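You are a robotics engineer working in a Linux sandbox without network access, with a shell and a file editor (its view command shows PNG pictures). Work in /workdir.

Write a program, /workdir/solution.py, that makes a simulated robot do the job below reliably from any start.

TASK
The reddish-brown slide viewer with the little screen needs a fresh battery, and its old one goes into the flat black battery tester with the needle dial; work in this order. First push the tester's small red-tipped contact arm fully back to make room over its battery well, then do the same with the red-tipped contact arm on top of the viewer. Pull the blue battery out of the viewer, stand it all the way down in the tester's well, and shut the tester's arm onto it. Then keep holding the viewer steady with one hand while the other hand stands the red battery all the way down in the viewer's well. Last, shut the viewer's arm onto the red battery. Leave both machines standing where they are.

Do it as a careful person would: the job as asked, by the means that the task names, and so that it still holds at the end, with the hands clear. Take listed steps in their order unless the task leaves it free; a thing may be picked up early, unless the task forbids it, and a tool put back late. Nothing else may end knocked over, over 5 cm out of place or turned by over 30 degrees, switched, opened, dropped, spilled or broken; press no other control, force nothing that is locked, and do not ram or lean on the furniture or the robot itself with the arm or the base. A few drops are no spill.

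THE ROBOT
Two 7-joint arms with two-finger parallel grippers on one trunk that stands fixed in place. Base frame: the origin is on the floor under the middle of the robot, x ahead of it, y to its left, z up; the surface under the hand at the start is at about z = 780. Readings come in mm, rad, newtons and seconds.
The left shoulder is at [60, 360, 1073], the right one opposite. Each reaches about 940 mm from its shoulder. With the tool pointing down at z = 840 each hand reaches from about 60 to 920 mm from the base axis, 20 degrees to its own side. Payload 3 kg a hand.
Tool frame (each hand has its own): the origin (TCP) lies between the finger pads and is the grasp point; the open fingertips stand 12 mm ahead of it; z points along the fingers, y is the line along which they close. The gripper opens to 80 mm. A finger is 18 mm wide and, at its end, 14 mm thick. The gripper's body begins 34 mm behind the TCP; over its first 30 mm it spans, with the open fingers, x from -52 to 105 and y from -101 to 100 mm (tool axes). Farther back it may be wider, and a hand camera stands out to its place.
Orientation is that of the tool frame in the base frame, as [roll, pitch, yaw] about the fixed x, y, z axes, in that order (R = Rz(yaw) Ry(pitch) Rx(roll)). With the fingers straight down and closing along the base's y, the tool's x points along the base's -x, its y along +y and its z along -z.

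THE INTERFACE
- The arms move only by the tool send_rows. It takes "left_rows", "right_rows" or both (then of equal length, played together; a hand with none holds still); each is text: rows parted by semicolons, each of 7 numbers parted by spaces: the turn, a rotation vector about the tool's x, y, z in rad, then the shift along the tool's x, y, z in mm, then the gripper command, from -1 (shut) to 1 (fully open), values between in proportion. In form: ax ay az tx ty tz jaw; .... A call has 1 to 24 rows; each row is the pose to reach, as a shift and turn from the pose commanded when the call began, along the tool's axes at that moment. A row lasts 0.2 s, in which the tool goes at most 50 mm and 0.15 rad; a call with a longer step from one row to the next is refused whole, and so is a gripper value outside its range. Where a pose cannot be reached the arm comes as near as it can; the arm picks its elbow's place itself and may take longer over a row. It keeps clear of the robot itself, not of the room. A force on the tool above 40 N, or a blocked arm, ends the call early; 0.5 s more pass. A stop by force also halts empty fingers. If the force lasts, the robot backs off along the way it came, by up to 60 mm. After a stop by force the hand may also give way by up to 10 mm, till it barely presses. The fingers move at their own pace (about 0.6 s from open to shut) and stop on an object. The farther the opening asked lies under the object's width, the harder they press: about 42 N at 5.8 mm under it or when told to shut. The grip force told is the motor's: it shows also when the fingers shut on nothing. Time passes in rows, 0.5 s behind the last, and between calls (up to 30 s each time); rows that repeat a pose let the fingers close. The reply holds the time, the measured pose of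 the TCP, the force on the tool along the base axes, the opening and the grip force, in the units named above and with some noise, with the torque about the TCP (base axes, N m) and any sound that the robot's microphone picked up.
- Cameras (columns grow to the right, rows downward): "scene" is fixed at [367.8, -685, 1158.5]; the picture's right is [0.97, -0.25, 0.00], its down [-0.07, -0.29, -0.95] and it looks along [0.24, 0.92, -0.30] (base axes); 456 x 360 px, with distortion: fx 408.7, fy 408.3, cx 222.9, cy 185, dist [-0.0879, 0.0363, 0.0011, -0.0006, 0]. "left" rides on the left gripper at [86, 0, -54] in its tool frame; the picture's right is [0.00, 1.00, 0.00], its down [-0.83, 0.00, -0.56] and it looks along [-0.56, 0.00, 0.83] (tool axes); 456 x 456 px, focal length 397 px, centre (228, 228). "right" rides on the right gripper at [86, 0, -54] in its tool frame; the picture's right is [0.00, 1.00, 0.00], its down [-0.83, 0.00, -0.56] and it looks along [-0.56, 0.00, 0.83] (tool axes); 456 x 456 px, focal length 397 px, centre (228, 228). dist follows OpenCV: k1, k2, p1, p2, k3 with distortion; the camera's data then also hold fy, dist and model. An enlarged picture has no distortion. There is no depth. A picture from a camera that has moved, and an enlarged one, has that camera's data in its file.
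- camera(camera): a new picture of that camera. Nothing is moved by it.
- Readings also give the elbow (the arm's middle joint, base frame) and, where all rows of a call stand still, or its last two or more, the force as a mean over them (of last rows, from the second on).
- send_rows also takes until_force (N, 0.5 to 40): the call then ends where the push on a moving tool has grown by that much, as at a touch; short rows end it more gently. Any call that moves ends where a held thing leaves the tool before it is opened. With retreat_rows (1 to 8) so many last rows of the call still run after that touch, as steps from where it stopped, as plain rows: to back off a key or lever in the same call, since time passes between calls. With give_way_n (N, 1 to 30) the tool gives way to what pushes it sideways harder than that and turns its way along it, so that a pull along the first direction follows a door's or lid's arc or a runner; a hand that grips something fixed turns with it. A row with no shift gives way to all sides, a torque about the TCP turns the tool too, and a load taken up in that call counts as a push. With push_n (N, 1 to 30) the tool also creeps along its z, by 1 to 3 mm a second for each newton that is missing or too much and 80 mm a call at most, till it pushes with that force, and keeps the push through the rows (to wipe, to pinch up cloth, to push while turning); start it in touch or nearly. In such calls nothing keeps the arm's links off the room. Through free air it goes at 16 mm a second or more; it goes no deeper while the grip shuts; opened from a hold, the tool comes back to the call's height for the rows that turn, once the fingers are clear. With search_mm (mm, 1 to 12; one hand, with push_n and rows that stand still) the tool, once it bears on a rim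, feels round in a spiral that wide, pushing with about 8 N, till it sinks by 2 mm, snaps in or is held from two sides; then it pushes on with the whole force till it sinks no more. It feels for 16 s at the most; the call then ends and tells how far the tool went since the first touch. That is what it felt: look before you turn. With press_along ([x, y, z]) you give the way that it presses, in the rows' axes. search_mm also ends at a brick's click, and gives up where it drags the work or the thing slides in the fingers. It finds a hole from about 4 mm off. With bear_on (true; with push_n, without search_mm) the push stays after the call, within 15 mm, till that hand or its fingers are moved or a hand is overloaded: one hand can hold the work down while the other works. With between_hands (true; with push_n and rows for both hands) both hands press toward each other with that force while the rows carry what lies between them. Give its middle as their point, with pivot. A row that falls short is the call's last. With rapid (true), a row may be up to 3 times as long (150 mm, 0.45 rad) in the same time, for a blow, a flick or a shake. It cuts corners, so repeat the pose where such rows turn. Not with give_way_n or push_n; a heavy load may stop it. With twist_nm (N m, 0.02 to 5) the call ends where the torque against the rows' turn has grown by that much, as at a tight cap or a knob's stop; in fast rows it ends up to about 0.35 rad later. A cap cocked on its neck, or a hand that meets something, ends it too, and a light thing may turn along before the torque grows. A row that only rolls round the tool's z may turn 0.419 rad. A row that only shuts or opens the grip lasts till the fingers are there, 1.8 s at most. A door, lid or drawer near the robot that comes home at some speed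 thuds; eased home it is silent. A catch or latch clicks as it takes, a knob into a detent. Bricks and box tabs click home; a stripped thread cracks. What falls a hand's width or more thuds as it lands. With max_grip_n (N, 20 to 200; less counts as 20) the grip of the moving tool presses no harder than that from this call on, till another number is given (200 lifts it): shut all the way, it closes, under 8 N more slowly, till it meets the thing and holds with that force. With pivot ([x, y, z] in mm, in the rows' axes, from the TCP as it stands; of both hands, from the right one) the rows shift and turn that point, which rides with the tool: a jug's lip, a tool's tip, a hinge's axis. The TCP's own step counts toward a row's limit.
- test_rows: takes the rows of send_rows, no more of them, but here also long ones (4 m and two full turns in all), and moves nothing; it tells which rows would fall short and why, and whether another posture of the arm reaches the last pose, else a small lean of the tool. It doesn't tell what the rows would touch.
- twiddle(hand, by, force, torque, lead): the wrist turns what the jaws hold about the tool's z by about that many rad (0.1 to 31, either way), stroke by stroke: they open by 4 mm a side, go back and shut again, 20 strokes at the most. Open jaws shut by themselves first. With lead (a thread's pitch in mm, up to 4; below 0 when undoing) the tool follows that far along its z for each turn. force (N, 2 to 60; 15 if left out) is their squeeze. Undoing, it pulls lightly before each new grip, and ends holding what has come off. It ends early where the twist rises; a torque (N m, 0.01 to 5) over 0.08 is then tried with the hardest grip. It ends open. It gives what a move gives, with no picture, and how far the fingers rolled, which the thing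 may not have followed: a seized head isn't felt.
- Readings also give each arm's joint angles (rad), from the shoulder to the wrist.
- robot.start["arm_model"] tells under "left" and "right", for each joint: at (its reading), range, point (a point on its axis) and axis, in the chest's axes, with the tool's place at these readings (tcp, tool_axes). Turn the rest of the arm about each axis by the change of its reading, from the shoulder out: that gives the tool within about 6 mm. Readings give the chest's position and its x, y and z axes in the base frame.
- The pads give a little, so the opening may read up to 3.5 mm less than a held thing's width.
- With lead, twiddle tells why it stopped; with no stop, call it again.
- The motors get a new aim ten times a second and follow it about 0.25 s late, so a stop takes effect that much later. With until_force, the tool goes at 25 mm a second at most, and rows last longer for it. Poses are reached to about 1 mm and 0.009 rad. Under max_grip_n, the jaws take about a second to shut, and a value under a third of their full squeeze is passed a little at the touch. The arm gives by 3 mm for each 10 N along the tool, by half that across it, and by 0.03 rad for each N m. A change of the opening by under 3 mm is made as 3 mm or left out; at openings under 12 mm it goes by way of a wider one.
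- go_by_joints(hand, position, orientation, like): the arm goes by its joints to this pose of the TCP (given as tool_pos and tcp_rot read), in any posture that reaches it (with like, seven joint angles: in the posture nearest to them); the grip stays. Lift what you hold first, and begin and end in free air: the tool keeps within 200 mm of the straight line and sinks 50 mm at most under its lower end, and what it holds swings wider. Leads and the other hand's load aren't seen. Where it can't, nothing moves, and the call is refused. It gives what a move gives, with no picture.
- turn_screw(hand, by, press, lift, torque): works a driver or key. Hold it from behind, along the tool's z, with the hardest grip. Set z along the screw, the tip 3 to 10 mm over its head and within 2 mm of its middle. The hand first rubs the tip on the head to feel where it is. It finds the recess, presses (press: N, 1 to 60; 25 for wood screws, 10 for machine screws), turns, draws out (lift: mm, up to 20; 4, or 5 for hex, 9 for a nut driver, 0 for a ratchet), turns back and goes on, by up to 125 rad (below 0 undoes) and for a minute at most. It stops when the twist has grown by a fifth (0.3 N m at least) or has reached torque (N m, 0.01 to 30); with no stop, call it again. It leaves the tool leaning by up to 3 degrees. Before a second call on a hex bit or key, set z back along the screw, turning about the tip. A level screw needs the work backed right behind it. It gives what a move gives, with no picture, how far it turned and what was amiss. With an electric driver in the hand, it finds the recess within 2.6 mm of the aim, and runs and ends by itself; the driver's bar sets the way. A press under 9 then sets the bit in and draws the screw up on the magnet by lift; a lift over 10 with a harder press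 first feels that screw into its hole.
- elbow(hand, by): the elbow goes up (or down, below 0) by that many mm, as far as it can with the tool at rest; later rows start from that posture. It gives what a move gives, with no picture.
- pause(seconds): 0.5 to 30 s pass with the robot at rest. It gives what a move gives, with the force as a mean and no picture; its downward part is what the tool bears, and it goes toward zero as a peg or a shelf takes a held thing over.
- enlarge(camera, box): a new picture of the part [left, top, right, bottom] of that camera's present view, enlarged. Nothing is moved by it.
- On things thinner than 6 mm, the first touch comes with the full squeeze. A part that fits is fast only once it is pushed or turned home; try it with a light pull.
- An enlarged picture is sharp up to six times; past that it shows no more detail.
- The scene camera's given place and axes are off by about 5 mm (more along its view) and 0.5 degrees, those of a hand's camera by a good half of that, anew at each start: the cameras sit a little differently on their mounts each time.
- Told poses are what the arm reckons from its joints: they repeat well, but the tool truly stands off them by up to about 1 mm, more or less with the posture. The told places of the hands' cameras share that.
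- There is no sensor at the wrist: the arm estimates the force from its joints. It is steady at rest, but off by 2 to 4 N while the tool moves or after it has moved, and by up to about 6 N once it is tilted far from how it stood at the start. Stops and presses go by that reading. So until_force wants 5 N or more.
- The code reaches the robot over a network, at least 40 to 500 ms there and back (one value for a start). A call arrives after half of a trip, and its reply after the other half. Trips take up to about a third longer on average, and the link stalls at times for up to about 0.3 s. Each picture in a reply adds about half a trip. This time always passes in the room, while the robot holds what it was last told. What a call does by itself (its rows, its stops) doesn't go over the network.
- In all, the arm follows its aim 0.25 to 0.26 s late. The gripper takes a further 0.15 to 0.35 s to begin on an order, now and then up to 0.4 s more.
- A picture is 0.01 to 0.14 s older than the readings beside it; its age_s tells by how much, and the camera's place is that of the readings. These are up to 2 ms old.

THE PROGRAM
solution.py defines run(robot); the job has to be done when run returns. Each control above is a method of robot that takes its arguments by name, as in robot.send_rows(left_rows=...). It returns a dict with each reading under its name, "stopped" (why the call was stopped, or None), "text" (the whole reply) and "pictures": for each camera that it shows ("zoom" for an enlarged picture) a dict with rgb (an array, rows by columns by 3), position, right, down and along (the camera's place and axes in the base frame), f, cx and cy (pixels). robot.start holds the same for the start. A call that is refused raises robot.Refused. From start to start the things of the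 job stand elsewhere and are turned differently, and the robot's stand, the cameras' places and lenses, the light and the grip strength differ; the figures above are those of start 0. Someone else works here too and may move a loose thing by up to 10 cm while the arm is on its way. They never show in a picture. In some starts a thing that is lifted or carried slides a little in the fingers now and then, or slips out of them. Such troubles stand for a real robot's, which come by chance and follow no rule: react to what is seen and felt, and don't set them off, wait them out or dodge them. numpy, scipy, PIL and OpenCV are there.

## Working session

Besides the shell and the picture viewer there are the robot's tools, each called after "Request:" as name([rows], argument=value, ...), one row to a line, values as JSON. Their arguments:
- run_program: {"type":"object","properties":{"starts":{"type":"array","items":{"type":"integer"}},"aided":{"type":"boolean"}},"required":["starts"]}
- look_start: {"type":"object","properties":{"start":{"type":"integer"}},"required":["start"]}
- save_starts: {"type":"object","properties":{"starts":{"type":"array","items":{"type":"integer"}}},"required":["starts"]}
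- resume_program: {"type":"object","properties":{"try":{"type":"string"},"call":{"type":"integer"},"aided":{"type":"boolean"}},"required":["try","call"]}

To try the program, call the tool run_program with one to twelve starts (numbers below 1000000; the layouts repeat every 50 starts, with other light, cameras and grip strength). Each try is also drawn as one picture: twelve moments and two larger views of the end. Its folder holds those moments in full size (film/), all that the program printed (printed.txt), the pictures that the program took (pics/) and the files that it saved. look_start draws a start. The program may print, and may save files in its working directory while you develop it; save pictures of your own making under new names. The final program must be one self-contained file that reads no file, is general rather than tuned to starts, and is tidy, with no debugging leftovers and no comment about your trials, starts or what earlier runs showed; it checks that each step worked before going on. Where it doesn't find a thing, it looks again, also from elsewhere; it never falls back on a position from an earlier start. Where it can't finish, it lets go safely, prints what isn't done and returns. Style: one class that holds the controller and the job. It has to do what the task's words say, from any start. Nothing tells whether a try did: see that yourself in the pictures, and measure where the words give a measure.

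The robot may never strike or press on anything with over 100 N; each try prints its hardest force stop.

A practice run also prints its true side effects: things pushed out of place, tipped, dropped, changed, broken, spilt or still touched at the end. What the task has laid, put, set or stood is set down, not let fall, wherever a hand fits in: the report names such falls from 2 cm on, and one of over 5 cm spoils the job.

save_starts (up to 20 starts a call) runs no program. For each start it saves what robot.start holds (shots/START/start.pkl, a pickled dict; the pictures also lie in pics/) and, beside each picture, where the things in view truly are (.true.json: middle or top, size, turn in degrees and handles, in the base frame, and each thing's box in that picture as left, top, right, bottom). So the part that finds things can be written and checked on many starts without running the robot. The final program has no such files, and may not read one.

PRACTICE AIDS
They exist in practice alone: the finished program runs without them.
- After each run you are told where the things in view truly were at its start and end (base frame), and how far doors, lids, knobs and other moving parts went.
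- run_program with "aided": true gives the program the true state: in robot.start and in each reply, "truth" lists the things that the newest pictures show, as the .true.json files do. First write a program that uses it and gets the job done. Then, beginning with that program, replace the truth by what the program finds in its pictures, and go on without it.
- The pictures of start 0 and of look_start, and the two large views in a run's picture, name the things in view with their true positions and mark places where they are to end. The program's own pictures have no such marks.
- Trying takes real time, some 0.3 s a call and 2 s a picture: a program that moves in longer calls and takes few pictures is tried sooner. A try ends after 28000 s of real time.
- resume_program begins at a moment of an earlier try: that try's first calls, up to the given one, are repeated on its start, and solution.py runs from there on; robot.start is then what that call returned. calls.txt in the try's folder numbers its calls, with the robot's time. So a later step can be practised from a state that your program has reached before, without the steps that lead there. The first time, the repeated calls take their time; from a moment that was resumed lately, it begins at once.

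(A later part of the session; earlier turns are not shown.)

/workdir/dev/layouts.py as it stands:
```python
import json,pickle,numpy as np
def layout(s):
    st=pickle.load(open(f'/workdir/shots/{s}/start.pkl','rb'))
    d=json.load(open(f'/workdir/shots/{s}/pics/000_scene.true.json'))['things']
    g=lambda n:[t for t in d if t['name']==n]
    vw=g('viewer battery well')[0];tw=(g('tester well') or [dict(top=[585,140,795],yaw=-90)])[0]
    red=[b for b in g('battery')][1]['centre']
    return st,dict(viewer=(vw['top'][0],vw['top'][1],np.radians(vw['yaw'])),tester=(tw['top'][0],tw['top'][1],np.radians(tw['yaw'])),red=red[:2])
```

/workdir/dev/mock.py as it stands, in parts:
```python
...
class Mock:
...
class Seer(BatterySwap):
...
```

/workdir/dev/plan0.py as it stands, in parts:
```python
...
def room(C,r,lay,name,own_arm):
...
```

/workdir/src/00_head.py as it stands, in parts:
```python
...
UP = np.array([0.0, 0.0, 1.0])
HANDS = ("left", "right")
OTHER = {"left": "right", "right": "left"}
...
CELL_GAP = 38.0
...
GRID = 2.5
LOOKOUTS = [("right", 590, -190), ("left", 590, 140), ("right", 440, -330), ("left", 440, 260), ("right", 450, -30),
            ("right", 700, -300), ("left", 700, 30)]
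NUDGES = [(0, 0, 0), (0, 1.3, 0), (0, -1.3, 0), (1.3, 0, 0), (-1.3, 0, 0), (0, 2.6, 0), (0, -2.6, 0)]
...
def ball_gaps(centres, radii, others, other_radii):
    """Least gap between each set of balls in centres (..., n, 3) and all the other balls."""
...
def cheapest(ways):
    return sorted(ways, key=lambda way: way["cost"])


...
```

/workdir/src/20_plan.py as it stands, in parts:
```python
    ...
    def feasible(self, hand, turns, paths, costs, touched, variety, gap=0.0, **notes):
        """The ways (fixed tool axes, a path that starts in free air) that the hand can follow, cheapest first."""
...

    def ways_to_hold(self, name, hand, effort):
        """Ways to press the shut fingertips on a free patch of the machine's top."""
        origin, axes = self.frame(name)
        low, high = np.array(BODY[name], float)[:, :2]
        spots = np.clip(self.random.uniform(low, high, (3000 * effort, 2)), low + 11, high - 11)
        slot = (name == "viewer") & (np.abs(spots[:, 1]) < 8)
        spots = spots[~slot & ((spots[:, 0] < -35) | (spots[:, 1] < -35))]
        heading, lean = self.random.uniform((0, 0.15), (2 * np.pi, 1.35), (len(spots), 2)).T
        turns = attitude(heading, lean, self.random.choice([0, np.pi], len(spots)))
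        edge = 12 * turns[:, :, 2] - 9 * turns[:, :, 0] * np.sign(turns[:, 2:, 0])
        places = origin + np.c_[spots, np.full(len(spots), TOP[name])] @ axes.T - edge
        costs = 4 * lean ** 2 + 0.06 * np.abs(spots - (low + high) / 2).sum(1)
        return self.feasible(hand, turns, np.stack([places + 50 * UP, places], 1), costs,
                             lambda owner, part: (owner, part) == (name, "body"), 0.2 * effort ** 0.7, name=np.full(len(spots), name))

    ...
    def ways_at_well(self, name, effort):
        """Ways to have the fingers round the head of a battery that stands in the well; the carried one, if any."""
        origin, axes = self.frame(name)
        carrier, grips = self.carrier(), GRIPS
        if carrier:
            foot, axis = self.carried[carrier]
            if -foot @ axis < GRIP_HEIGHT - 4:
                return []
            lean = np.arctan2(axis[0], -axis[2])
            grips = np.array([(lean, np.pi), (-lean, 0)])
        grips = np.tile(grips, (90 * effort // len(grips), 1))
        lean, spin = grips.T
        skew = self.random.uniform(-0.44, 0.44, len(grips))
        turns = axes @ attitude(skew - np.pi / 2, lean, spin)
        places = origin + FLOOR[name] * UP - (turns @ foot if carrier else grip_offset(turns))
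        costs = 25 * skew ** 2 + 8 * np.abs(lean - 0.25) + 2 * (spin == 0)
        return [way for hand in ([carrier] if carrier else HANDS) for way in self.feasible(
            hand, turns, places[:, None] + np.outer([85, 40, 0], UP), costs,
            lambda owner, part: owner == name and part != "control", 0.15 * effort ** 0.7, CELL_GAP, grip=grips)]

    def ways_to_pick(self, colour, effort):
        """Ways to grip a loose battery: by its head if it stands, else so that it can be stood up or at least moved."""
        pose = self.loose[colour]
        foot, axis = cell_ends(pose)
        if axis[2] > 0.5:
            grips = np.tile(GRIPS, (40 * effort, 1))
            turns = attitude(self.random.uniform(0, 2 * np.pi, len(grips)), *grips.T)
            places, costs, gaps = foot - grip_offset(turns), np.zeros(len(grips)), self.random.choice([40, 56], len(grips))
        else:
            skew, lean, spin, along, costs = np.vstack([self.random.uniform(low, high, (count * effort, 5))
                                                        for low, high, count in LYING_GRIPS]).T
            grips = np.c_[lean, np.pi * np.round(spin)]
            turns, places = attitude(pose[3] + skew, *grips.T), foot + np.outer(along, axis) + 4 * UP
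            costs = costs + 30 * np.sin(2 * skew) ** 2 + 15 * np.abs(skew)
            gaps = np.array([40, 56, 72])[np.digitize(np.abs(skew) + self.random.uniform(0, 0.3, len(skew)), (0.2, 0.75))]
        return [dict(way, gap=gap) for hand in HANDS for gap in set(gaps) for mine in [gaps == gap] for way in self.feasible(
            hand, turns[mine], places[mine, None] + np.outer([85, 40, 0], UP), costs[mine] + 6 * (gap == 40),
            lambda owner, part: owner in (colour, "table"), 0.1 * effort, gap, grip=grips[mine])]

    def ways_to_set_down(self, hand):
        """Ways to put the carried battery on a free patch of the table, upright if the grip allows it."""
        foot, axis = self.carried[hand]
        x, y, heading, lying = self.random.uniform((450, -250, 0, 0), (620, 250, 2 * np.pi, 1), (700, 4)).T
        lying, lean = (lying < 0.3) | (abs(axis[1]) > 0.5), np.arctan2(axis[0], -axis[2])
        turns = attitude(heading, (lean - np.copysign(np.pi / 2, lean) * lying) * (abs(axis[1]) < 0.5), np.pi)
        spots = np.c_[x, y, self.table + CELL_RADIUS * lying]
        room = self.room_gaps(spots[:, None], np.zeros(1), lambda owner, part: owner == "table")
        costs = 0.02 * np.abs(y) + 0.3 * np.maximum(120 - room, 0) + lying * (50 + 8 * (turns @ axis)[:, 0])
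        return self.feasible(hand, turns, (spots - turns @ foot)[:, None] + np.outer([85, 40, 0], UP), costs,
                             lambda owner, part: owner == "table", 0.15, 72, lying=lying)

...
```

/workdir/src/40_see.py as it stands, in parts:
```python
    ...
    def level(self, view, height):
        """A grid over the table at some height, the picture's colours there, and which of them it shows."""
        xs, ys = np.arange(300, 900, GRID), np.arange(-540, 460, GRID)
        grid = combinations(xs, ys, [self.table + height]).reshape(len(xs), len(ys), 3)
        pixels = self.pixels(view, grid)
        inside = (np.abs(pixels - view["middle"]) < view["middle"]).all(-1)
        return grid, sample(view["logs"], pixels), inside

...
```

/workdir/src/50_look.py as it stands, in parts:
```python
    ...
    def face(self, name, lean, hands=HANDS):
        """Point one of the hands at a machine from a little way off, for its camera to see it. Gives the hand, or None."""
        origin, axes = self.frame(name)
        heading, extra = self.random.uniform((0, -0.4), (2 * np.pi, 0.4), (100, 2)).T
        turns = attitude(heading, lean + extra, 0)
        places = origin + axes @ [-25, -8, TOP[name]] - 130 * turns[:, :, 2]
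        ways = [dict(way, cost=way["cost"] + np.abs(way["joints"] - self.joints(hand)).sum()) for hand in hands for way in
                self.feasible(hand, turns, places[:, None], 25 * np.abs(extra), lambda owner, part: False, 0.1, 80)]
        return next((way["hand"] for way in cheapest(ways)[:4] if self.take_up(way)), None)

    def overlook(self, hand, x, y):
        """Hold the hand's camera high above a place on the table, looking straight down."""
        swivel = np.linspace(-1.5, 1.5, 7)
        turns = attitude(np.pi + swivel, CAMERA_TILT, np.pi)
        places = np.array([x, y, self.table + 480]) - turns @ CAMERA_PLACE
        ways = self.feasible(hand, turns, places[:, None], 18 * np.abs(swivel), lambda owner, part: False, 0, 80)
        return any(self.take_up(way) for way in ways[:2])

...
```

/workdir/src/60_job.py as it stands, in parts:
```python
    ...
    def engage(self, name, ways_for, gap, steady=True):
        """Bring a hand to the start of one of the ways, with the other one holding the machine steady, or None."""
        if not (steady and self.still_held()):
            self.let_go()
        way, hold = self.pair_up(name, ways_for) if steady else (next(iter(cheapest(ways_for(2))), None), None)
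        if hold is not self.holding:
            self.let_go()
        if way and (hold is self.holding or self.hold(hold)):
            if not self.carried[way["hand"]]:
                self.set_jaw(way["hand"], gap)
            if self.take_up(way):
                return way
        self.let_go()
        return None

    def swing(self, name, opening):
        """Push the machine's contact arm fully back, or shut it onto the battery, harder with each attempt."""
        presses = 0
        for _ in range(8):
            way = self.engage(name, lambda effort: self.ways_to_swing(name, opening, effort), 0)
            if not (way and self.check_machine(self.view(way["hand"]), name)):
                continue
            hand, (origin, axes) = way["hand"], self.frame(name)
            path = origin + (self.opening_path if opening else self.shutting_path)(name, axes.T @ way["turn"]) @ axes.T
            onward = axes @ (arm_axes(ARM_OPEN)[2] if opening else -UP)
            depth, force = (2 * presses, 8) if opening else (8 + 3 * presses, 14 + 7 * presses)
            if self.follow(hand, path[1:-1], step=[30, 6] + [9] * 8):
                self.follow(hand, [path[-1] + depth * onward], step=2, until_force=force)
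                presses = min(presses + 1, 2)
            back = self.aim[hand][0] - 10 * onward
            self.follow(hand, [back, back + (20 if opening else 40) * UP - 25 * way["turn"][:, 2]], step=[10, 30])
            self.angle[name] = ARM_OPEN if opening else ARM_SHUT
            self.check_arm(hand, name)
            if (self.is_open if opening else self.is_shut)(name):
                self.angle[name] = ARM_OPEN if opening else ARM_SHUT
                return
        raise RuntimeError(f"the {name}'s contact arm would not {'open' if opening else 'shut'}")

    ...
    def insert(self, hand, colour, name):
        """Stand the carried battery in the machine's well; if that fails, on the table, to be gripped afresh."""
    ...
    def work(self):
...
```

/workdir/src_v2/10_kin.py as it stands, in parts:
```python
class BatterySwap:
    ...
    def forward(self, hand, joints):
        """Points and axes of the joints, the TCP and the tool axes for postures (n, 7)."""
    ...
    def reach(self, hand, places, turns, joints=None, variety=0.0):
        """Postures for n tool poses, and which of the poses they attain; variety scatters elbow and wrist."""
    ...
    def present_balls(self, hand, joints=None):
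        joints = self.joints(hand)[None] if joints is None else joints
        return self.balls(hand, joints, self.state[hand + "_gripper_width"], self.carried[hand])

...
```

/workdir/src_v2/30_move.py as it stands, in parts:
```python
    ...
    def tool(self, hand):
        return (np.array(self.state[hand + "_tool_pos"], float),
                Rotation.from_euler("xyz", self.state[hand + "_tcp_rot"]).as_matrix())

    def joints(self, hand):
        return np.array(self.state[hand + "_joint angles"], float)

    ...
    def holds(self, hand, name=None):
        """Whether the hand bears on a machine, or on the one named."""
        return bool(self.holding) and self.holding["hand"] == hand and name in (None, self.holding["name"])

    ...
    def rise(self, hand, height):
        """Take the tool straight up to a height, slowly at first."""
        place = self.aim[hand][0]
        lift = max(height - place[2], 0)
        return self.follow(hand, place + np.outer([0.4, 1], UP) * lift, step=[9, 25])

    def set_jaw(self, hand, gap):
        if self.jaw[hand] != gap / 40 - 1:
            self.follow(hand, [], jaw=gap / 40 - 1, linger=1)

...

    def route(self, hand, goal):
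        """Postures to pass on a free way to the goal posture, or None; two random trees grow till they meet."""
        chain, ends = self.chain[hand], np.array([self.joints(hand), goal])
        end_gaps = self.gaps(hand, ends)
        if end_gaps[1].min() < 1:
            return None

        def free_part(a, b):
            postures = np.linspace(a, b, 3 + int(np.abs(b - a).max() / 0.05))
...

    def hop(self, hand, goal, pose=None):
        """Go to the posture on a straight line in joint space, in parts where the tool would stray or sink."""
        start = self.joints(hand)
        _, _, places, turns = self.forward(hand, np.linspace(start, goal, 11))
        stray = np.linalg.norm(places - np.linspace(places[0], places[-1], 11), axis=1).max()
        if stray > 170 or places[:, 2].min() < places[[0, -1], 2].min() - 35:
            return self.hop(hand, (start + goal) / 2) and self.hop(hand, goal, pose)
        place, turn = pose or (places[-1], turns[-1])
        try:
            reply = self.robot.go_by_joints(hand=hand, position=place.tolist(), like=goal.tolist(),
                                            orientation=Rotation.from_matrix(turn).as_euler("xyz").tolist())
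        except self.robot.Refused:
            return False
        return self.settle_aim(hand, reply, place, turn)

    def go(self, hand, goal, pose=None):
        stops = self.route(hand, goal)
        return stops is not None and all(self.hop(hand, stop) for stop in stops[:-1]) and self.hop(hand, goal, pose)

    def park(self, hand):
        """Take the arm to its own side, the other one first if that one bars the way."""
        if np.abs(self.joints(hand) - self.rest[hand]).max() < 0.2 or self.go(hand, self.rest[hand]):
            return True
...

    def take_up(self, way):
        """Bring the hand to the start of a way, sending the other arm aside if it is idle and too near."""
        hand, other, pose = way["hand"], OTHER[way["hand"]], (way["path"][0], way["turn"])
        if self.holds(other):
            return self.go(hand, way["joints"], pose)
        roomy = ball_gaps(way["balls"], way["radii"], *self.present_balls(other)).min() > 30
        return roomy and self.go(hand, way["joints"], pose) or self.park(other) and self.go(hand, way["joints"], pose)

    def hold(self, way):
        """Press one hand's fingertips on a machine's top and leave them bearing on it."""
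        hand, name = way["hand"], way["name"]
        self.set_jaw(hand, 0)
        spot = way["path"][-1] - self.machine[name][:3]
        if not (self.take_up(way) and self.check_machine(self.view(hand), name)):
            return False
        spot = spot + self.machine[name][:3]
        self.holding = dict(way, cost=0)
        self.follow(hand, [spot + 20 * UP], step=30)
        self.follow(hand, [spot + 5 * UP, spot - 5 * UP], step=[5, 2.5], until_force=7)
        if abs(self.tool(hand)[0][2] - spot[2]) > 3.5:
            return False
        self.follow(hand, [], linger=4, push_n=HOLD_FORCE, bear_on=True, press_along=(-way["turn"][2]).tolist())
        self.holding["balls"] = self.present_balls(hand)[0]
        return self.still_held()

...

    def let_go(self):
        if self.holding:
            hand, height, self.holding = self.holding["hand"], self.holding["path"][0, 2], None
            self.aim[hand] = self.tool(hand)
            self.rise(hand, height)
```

```bash
cd /workdir; cat > dev/mock_carry.py <<'E'
import sys;sys.path.insert(0,'/workdir/dev')
from mock import *
g=Mock.go_by_joints
def g2(s,hand,position,orientation,like):
    if hand in s.held:
        P=s.k.forward(hand,np.linspace(s.st[hand+'_joint angles'],like,12))[2];s.P.setdefault(s.held[hand][0],[]).append(P)
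    return g(s,hand,position,orientation,like)
Mock.go_by_joints=g2
for n in range(int(sys.argv[1]),40,2):
    r=Mock(n,0);r.P={};b=Seer(r);b.work();o=[]
    for c,P in r.P.items():
        A=np.vstack(P);o.append('%s hops %d len %4.0f x %3.0f..%3.0f y %4.0f..%4.0f z<%4.0f'%(c,len(P),np.linalg.norm(np.diff(A,axis=0),axis=1).sum(),A[:,0].min(),A[:,0].max(),A[:,1].min(),A[:,1].max(),A[:,2].max()))
    print('%2d'%n,r.calls,' | '.join(o),flush=True)
E
(python3 dev/mock_carry.py 0 > /tmp/r0 2>&1 & python3 dev/mock_carry.py 1 > /tmp/r1 2>&1; wait); cat /tmp/r0 /tmp/r1 | sort -n
```

```text
 0 90 blue hops 1 len  173 x 632..643 y  -78..  91 z< 955 | red hops 2 len  705 x 533..637 y -377.. -77 z<1168
 1 98 blue hops 1 len  507 x 439..598 y -311.. 140 z< 975 | red hops 2 len  732 x 439..533 y -309.. 182 z< 986
 2 91 blue hops 1 len  468 x 584..670 y -359..  90 z< 955 | red hops 2 len  880 x 380..683 y -470..-107 z<1088
 3 94 blue hops 2 len  762 x 565..623 y -175.. 140 z<1258 | red hops 3 len 1051 x 380..631 y -470.. -23 z<1083
 4 91 blue hops 2 len  405 x 584..662 y  -26.. 182 z<1073 | red hops 2 len  470 x 515..647 y  -25.. 122 z<1101
 5 94 blue hops 4 len 1013 x 499..695 y -279.. 333 z< 963 | red hops 2 len  860 x 491..755 y -279.. 144 z<1050
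 6 97 blue hops 2 len  753 x 533..639 y -363.. 140 z<1130 | red hops 3 len 1060 x 380..581 y -470.. 219 z<1089
 7 100 blue hops 3 len  904 x 616..751 y -328.. 239 z<1107 | red hops 4 len 1406 x 380..761 y -470.. 142 z<1133
 8 95 blue hops 2 len  289 x 584..668 y  -19.. 190 z<1011 | red hops 4 len 1590 x 380..669 y -470.. 262 z<1108
 9 91 blue hops 2 len  545 x 465..584 y -110.. 219 z<1005 | red hops 2 len  894 x 442..603 y -110.. 394 z<1049
10 86 blue hops 2 len  827 x 393..582 y -201.. 321 z< 988 | red hops 1 len  480 x 419..502 y -201.. 255 z< 955
11 93 blue hops 1 len  271 x 458..634 y -109..  90 z< 959 | red hops 3 len 1186 x 380..597 y -470.. 108 z<1112
12 97 blue hops 2 len 1072 x 580..704 y -369.. 240 z<1225 | red hops 3 len 1288 x 380..719 y -470.. 129 z<1104
13 98 blue hops 1 len  276 x 478..584 y  -57.. 190 z< 958 | red hops 4 len 1318 x 380..595 y -470..  63 z<1138
14 91 blue hops 2 len  486 x 584..630 y -142.. 140 z<1101 | red hops 1 len  181 x 433..605 y -142..-119 z< 955
15 101 blue hops 3 len 1052 x 517..706 y -506.. 152 z<1039 | red hops 2 len  957 x 380..706 y -470.. -88 z<1094
16 88 blue hops 2 len  722 x 502..584 y -173.. 248 z<1134 | red hops 2 len  926 x 501..714 y -173.. 318 z< 984
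17 102 blue hops 3 len  736 x 635..766 y  -55.. 190 z< 991 | red hops 2 len  793 x 543..684 y  -51.. 297 z<1106
18 94 blue hops 3 len  927 x 520..640 y -498..  91 z<1123 | red hops 2 len  628 x 380..599 y -470..-192 z<1080
19 98 blue hops 2 len  839 x 575..808 y -275.. 140 z<1139 | red hops 2 len 1398 x 380..808 y -470.. 183 z<1118
20 93 blue hops 2 len  404 x 584..784 y  -36.. 140 z<1072 | red hops 1 len  378 x 417..784 y  -36..  25 z< 955
21 95 blue hops 3 len 1508 x 380..772 y -470..  90 z<1222 | red hops 2 len  578 x 459..706 y  -84.. 230 z<1023
22 102 blue hops 2 len  981 x 529..713 y -237.. 141 z<1290 | red hops 2 len 1274 x 380..716 y -470..  62 z<1121
23 91 blue hops 2 len 1032 x 634..735 y -360.. 140 z<1264 | red hops 3 len 1227 x 380..656 y -470..  72 z<1093
24 94 blue hops 3 len  762 x 559..750 y -146.. 300 z<1019 | red hops 2 len  768 x 429..775 y -145..  70 z<1175
25 93 blue hops 2 len  569 x 582..738 y -186.. 141 z<1055 | red hops 2 len 1257 x 380..738 y -470..  80 z<1089
26 101 blue hops 3 len  782 x 531..763 y -274.. 191 z<1049 | red hops 2 len  777 x 380..574 y -470..-104 z<1080
27 100 blue hops 2 len 1131 x 584..712 y -595..  90 z<1126 | red hops 1 len  512 x 434..596 y -270.. 191 z< 955
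28 97 blue hops 3 len 1183 x 448..810 y -348..  90 z<1200 | red hops 2 len 1404 x 549..754 y -348.. 473 z<1028
29 98 blue hops 2 len 1199 x 478..737 y -580.. 140 z<1142 | red hops 1 len  342 x 478..586 y -287..  28 z< 955
30 94 blue hops 1 len  398 x 436..584 y -162.. 190 z< 969 | red hops 3 len 1188 x 380..661 y -470.. 107 z<1102
31 95 blue hops 2 len  751 x 583..713 y -248.. 190 z<1145 | red hops 2 len 1175 x 380..715 y -470..  32 z<1103
32 90 blue hops 3 len  630 x 616..674 y  -29.. 332 z<1057 | red hops 1 len  278 x 464..617 y  -30.. 197 z< 955
33 89 blue hops 2 len  659 x 582..719 y -215.. 140 z<1167 | red hops 2 len  991 x 380..720 y -470.. -35 z<1093
34 85 blue hops 1 len  270 x 493..584 y  -59.. 190 z< 956 | red hops 1 len  193 x 493..539 y  -59.. 121 z< 955
35 98 blue hops 2 len  660 x 585..814 y -114.. 190 z<1179 | red hops 2 len 1111 x 380..815 y -470..-101 z<1125
36 95 blue hops 4 len  690 x 526..590 y   14.. 352 z<1081 | red hops 2 len  841 x 431..634 y   14.. 343 z<1214
37 94 blue hops 3 len 1112 x 563..709 y -199.. 425 z<1175 | red hops 1 len  183 x 634..693 y -201.. -36 z< 955
38 91 blue hops 2 len  842 x 575..645 y -128.. 189 z<1277 | red hops 2 len 1425 x 380..637 y -128.. 470 z<1095
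39 88 blue hops 3 len 1076 x 439..778 y -337.. 199 z<1064 | red hops 2 len 1070 x 380..771 y -470..-125 z<1126
```

```bash
cd /workdir; python3 - <<'E'
p='src/30_move.py';s=open(p).read()
old=s[s.index("    def route("):s.index("    def hop(")]
new='''    def lifted(self, hand, joints, lifts):
        """The postures with the tool so much higher."""
        _, _, places, turns = self.forward(hand, joints)
        return self.reach(hand, places + np.outer(lifts, UP), turns, joints)[0]

    def route(self, hand, goal):
        """Postures to pass on a free way to the goal posture, or None: straight there, in an arch, or round about."""
        ends = np.array([self.joints(hand), goal])
        end_gaps = self.gaps(hand, ends)
        if end_gaps[1].min() < 1:
            return None

        def free_part(a, b):
            postures = np.linspace(a, b, 3 + int(np.abs(b - a).max() / 0.05))
            from_ends = np.abs(postures[:, None] - ends).max(2)[..., None]
            wanted = np.minimum(28, (end_gaps - 3 + 25 * from_ends).min(1))
            free = np.r_[True, (self.gaps(hand, postures) > wanted).all(1)[1:], False]
            return postures[free.argmin() - 1], free[:-1].all()

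        arches = ([ends[0], *self.lifted(hand, ends, [lift, lift]), goal] for lift in (0, 40, 80, 130))
        passed = next((arch for arch in arches if all(free_part(a, b)[1] for a, b in zip(arch, arch[1:]))), None)
        passed, stops = passed or self.detour(hand, ends, free_part), []
        while len(passed) > 1:
            last = next(i for i in range(len(passed) - 1, 0, -1) if i == 1 or free_part(passed[0], passed[i])[1])
            passed = passed[last:]
            stops.append(passed[0])
        return stops or None

    def detour(self, hand, ends, free_part):
        """Postures that join the two ends, if any are found; a random tree grows from each till they meet."""
        chain, trees = self.chain[hand], ([[ends[0]]], [[ends[1]]])

        def grow(tree, target):
            branch = min(tree, key=lambda branch: np.linalg.norm(branch[-1] - target))
            posture, arrived = free_part(branch[-1], target)
            if arrived or np.abs(posture - branch[-1]).max() > 0:
                tree.append(branch + [posture])
            return arrived

        for turn in range(500):
            near, far = trees[turn % 2], trees[1 - turn % 2]
            tip = near[self.random.integers(len(near))][-1]
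            target = tip + self.random.uniform(0, 0.6) * (self.rest[hand] - tip) + self.random.normal(0, 0.15, 7)
            grow(near, np.clip(target, chain["low"], chain["high"]))
            if grow(far, near[-1][-1]):
                return trees[0][-1] + trees[1][-1][::-1]
        return []

'''
s=s.replace(old,new)
old=s[s.index("    def take_up("):s.index("    def hold(")]
new='''    def take_up(self, way):
        """Bring the hand to the start of a way; the other arm is sent aside if it is idle and near, or else in the way."""
        hand, other, pose = way["hand"], OTHER[way["hand"]], (way["path"][0], way["turn"])
        gap = ball_gaps(way["balls"], way["radii"], *self.present_balls(other)).min()
        if self.holds(other):
            return self.go(hand, way["joints"], pose)
        if self.carried[other]:
            roomy = gap > 6
        else:
            roomy = min(gap, self.gaps(hand, np.linspace(self.joints(hand), way["joints"], 10))[1:, 1].min()) > 30
        return roomy and self.go(hand, way["joints"], pose) or self.park(other) and self.go(hand, way["joints"], pose)

'''
s=s.replace(old,new)
old=s[s.index("    def let_go("):]
new='''    def let_go(self):
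        """Lift the hand that bears on a machine, as far as the other arm leaves room."""
        if self.holding:
            hand, self.holding = self.holding["hand"], None
            self.aim[hand], lifts = self.tool(hand), np.array([20, 30, 40, 50])
            gaps = self.gaps(hand, self.lifted(hand, np.tile(self.joints(hand), (4, 1)), lifts))[:, 1]
            self.rise(hand, self.aim[hand][0][2] + lifts[np.argmax(np.minimum(gaps, 12) + lifts / 100)])

'''
s=s.replace(old,new)
open(p,'w').write(s)
p='src/60_job.py';s=open(p).read()
old=s[s.index("        if way and (hold is self.holding or"):s.index("    def swing(")]
new='''        if way and self.carried[way["hand"]] and hold is not self.holding:
            self.take_up(way)
        if way and (hold is self.holding or self.hold(hold)):
            if not self.carried[way["hand"]]:
                self.set_jaw(way["hand"], gap)
            if np.linalg.norm(self.joints(way["hand"]) - way["joints"]) < 0.05 or self.take_up(way):
                return way
        self.let_go()
        return None

'''
s=s.replace(old,new);open(p,'w').write(s)
p='dev/mock_carry.py';s=open(p).read()
s=s.replace("for n in range(","""put=Mock.put
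def put2(s,h,q,p,T):
    s.k.state=s.st;Q=np.linspace(s.st[h+'_joint angles'],q,12);c,rad=s.k.present_balls(h,Q);g=ball_gaps(c,rad,*s.k.present_balls(OTHER[h])).min()
    if g<s.G[0]: s.G=g,sys._getframe(3).f_code.co_name,sys._getframe(4).f_code.co_name
    put(s,h,q,p,T)
Mock.put=put2
for n in range(""").replace("r.P={};","r.P={};r.G=99,;").replace("' | '.join(o),","' | '.join(o),'gap %.0f'%r.G[0],*r.G[1:],")
open(p,'w').write(s)
E
./mk.sh; (python3 dev/mock_carry.py 0 > /tmp/r0 2>&1 & python3 dev/mock_carry.py 1 > /tmp/r1 2>&1; wait); cat /tmp/r0 /tmp/r1 | sort -n
```

```text
 0 91 blue hops 1 len  175 x 631..645 y  -78..  91 z< 955 | red hops 2 len  226 x 547..635 y -213.. -78 z< 996 gap 14 swing <lambda>
 1 103 blue hops 3 len  507 x 438..580 y -308.. 140 z< 955 | red hops 2 len  370 x 439..532 y -310.. -11 z< 995 gap 22 swing <lambda>
 2 91 blue hops 2 len  507 x 584..670 y -359..  90 z< 966 | red hops 1 len  262 x 653..691 y -360..-108 z< 956 gap 20 rise let_go
 3 94 blue hops 2 len  362 x 584..630 y -175.. 140 z< 966 | red hops 1 len  160 x 621..632 y -175.. -22 z< 955 gap 15 swing <lambda>
 4 96 blue hops 3 len  269 x 584..650 y  -26.. 140 z< 996 | red hops 3 len  226 x 515..647 y  -26..  14 z< 995 gap 14 rise let_go
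 5 90 blue hops 2 len 1046 x 580..747 y -279.. 411 z<1004 | red hops 1 len  231 x 491..633 y -279..-115 z< 955 gap 22 rise let_go
 6 95 blue hops 2 len  544 x 533..627 y -336.. 140 z< 974 | red hops 1 len  593 x 461..584 y -336.. 217 z< 957 gap 15 rise let_go
 7 91 blue hops 2 len  435 x 682..726 y -144.. 239 z< 965 | red hops 1 len  304 x 690..742 y -146.. 142 z< 955 gap 21 swing <lambda>
 8 90 blue hops 2 len  267 x 584..668 y  -19.. 190 z< 965 | red hops 1 len  369 x 443..668 y  -19.. 264 z< 956 gap 23 rise let_go
 9 92 blue hops 2 len  249 x 534..584 y -110..  90 z< 965 | red hops 1 len  230 x 443..534 y -110..  93 z< 956 gap 16 swing <lambda>
10 88 blue hops 1 len  391 x 418..584 y -202.. 140 z< 956 | red hops 1 len  479 x 419..501 y -201.. 254 z< 956 gap 15 swing <lambda>
11 93 blue hops 1 len  270 x 458..633 y -109..  90 z< 958 | red hops 1 len  238 x 458..543 y -109.. 106 z< 955 gap 16 swing <lambda>
12 89 blue hops 2 len  774 x 505..681 y -181.. 240 z<1145 | red hops 2 len  354 x 681..714 y -163.. 124 z< 996 gap 14 rise let_go
13 97 blue hops 1 len  276 x 478..584 y  -57.. 190 z< 958 | red hops 1 len  134 x 439..478 y  -57..  63 z< 956 gap 26 swing <lambda>
14 92 blue hops 2 len  327 x 584..616 y -142.. 140 z< 966 | red hops 1 len  180 x 433..605 y -142..-120 z< 955 gap 14 swing <lambda>
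15 96 blue hops 3 len  549 x 582..707 y -301.. 141 z< 995 | red hops 2 len  288 x 630..706 y -303.. -85 z< 995 gap 15 swing <lambda>
16 86 blue hops 2 len  371 x 502..587 y -173.. 140 z< 965 | red hops 1 len  243 x 502..708 y -173.. -54 z< 955 gap 22 swing <lambda>
17 88 blue hops 2 len  289 x 632..667 y  -51.. 191 z< 965 | red hops 1 len  124 x 547..660 y  -54.. -32 z< 955 gap 17 lower insert
18 95 blue hops 3 len  560 x 581..637 y -375..  91 z< 995 | red hops 2 len  278 x 482..599 y -375..-192 z< 996 gap 16 rise let_go
19 96 blue hops 2 len  402 x 585..808 y -139.. 140 z< 965 | red hops 1 len  470 x 483..808 y -139.. 182 z< 955 gap 22 swing <lambda>
20 98 blue hops 2 len  308 x 584..784 y  -36.. 140 z< 965 | red hops 1 len  401 x 417..784 y  -36..  50 z< 955 gap 15 swing <lambda>
21 91 blue hops 3 len  294 x 584..700 y  -84..  90 z< 996 | red hops 2 len  347 x 461..700 y  -85..  86 z< 995 gap 11 swing <lambda>
22 104 blue hops 3 len 1516 x 380..713 y -470.. 141 z<1163 | red hops 3 len 1357 x 380..714 y -470..  60 z<1121 gap 16 swing <lambda>
23 89 blue hops 2 len  300 x 634..667 y -114.. 140 z< 965 | red hops 1 len  199 x 607..656 y -114..  72 z< 955 gap 16 swing <lambda>
24 96 blue hops 2 len  365 x 585..725 y -150.. 140 z< 965 | red hops 2 len  543 x 427..726 y -156..  -2 z<1095 gap 12 swing <lambda>
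25 93 blue hops 2 len  291 x 581..736 y  -53.. 141 z< 965 | red hops 2 len  389 x 448..737 y  -53..  80 z< 995 gap 15 rise let_go
26 95 blue hops 3 len  501 x 574..605 y -223.. 191 z< 997 | red hops 2 len  258 x 425..575 y -223.. -97 z< 995 gap 10 rise let_go
27 98 blue hops 2 len  410 x 584..618 y -272..  90 z< 966 | red hops 1 len  510 x 433..592 y -270.. 192 z< 955 gap 16 swing <lambda>
28 91 blue hops 3 len 1183 x 448..810 y -348..  90 z<1200 | red hops 2 len  416 x 550..584 y -348..   5 z< 995 gap 29 swing <lambda>
29 92 blue hops 1 len  470 x 478..602 y -291.. 140 z< 968 | red hops 1 len  346 x 478..582 y -290..  28 z< 955 gap 16 rise let_go
30 95 blue hops 1 len  398 x 436..584 y -162.. 190 z< 969 | red hops 1 len  343 x 436..624 y -162.. 106 z< 967 gap 10 rise let_go
31 92 blue hops 2 len  471 x 584..714 y -211.. 190 z< 965 | red hops 1 len  247 x 703..719 y -212..  30 z< 955 gap 23 swing <lambda>
32 90 blue hops 2 len  214 x 616..637 y  -31.. 141 z< 966 | red hops 1 len  278 x 464..617 y  -30.. 197 z< 955 gap 14 rise let_go
33 100 blue hops 3 len  551 x 581..721 y -215.. 141 z<1035 | red hops 2 len  361 x 477..721 y -216.. -36 z< 995 gap 26 pull bring
34 85 blue hops 1 len  270 x 493..584 y  -59.. 190 z< 956 | red hops 1 len  192 x 493..540 y  -59.. 121 z< 955 gap 17 rise let_go
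35 95 blue hops 2 len  425 x 584..814 y -114.. 190 z< 965 | red hops 1 len  297 x 526..814 y -114.. -86 z< 955 gap 22 swing <lambda>
36 93 blue hops 3 len  293 x 561..585 y   13.. 140 z<1035 | red hops 2 len  258 x 432..562 y   14.. 166 z< 995 gap 19 swing <lambda>
37 96 blue hops 3 len  791 x 509..655 y -199.. 246 z<1120 | red hops 1 len  186 x 635..696 y -200.. -35 z< 955 gap 21 swing <lambda>
38 96 blue hops 2 len  268 x 583..620 y -129..  91 z< 966 | red hops 2 len  209 x 470..609 y -138..-112 z< 995 gap 16 swing <lambda>
39 91 blue hops 3 len  438 x 582..771 y -149.. 141 z< 995 | red hops 2 len  842 x 568..773 y -406..-127 z<1189 gap 5 swing <lambda>
```

```bash
cd /workdir; python3 - <<'E'
p='src/20_plan.py';s=open(p).read()
old=s[s.index("        return [way for hand in ([carrier] if carrier else HANDS) for way in self.feasible("):s.index("    def ways_to_pick(")]
new='''        ways = [way for hand in ([carrier] if carrier else HANDS) for way in self.feasible(
            hand, turns, places[:, None] + np.outer([85, 40, 0], UP), costs,
            lambda owner, part: owner == name and part != "control", 0.15 * effort ** 0.7, CELL_GAP, grip=grips)]
        return self.nearby(ways) if carrier else ways

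'''
s=s.replace(old,new)
s=s.replace('''    def ways_to_hold(''','''    def nearby(self, ways):
        """The ways, made dearer by how far their arm has to go to reach them."""
        return [dict(way, cost=way["cost"] + np.abs(way["joints"] - self.joints(way["hand"])).sum()) for way in ways]

    def ways_to_hold(''')
s=s.replace('''        return self.feasible(hand, turns, (spots - turns @ foot)[:, None] + np.outer([85, 40, 0], UP), costs,
                             lambda owner, part: owner == "table", 0.15, 72, lying=lying)''','''        return cheapest(self.nearby(self.feasible(hand, turns, (spots - turns @ foot)[:, None] + np.outer([85, 40, 0], UP),
                                                  costs, lambda owner, part: owner == "table", 0.15, 72, lying=lying)))''')
open(p,'w').write(s)
p='src/50_look.py';s=open(p).read()
old=s[s.index("        ways = [dict(way, cost=way[\"cost\"] + np.abs"):s.index("    def overlook(")]
new='''        ways = [way for hand in hands for way in self.feasible(
            hand, turns, places[:, None], 25 * np.abs(extra), lambda owner, part: False, 0.1, 80)]
        return next((way["hand"] for way in cheapest(self.nearby(ways))[:4] if self.take_up(way)), None)

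'''
s=s.replace(old,new);open(p,'w').write(s)
p='src/00_head.py';s=open(p).read()
s=s.replace('''("right", 700, -300), ("left", 700, 30)]''','''("right", 700, -300), ("left", 700, 30), ("right", 540, -500), ("left", 600, 400)]''');open(p,'w').write(s)
p='src/40_see.py';s=open(p).read()
s=s.replace("np.arange(-540, 460, GRID)","np.arange(-600, 520, GRID)");open(p,'w').write(s)
E
./mk.sh; python3 dev/mock.py 0.1 7 29 | cut -c1-150; ./mk.sh dev/aid.py
```

```text
7 OK 92 6s ['slide']
29 OK 111 6s ['slide']
```

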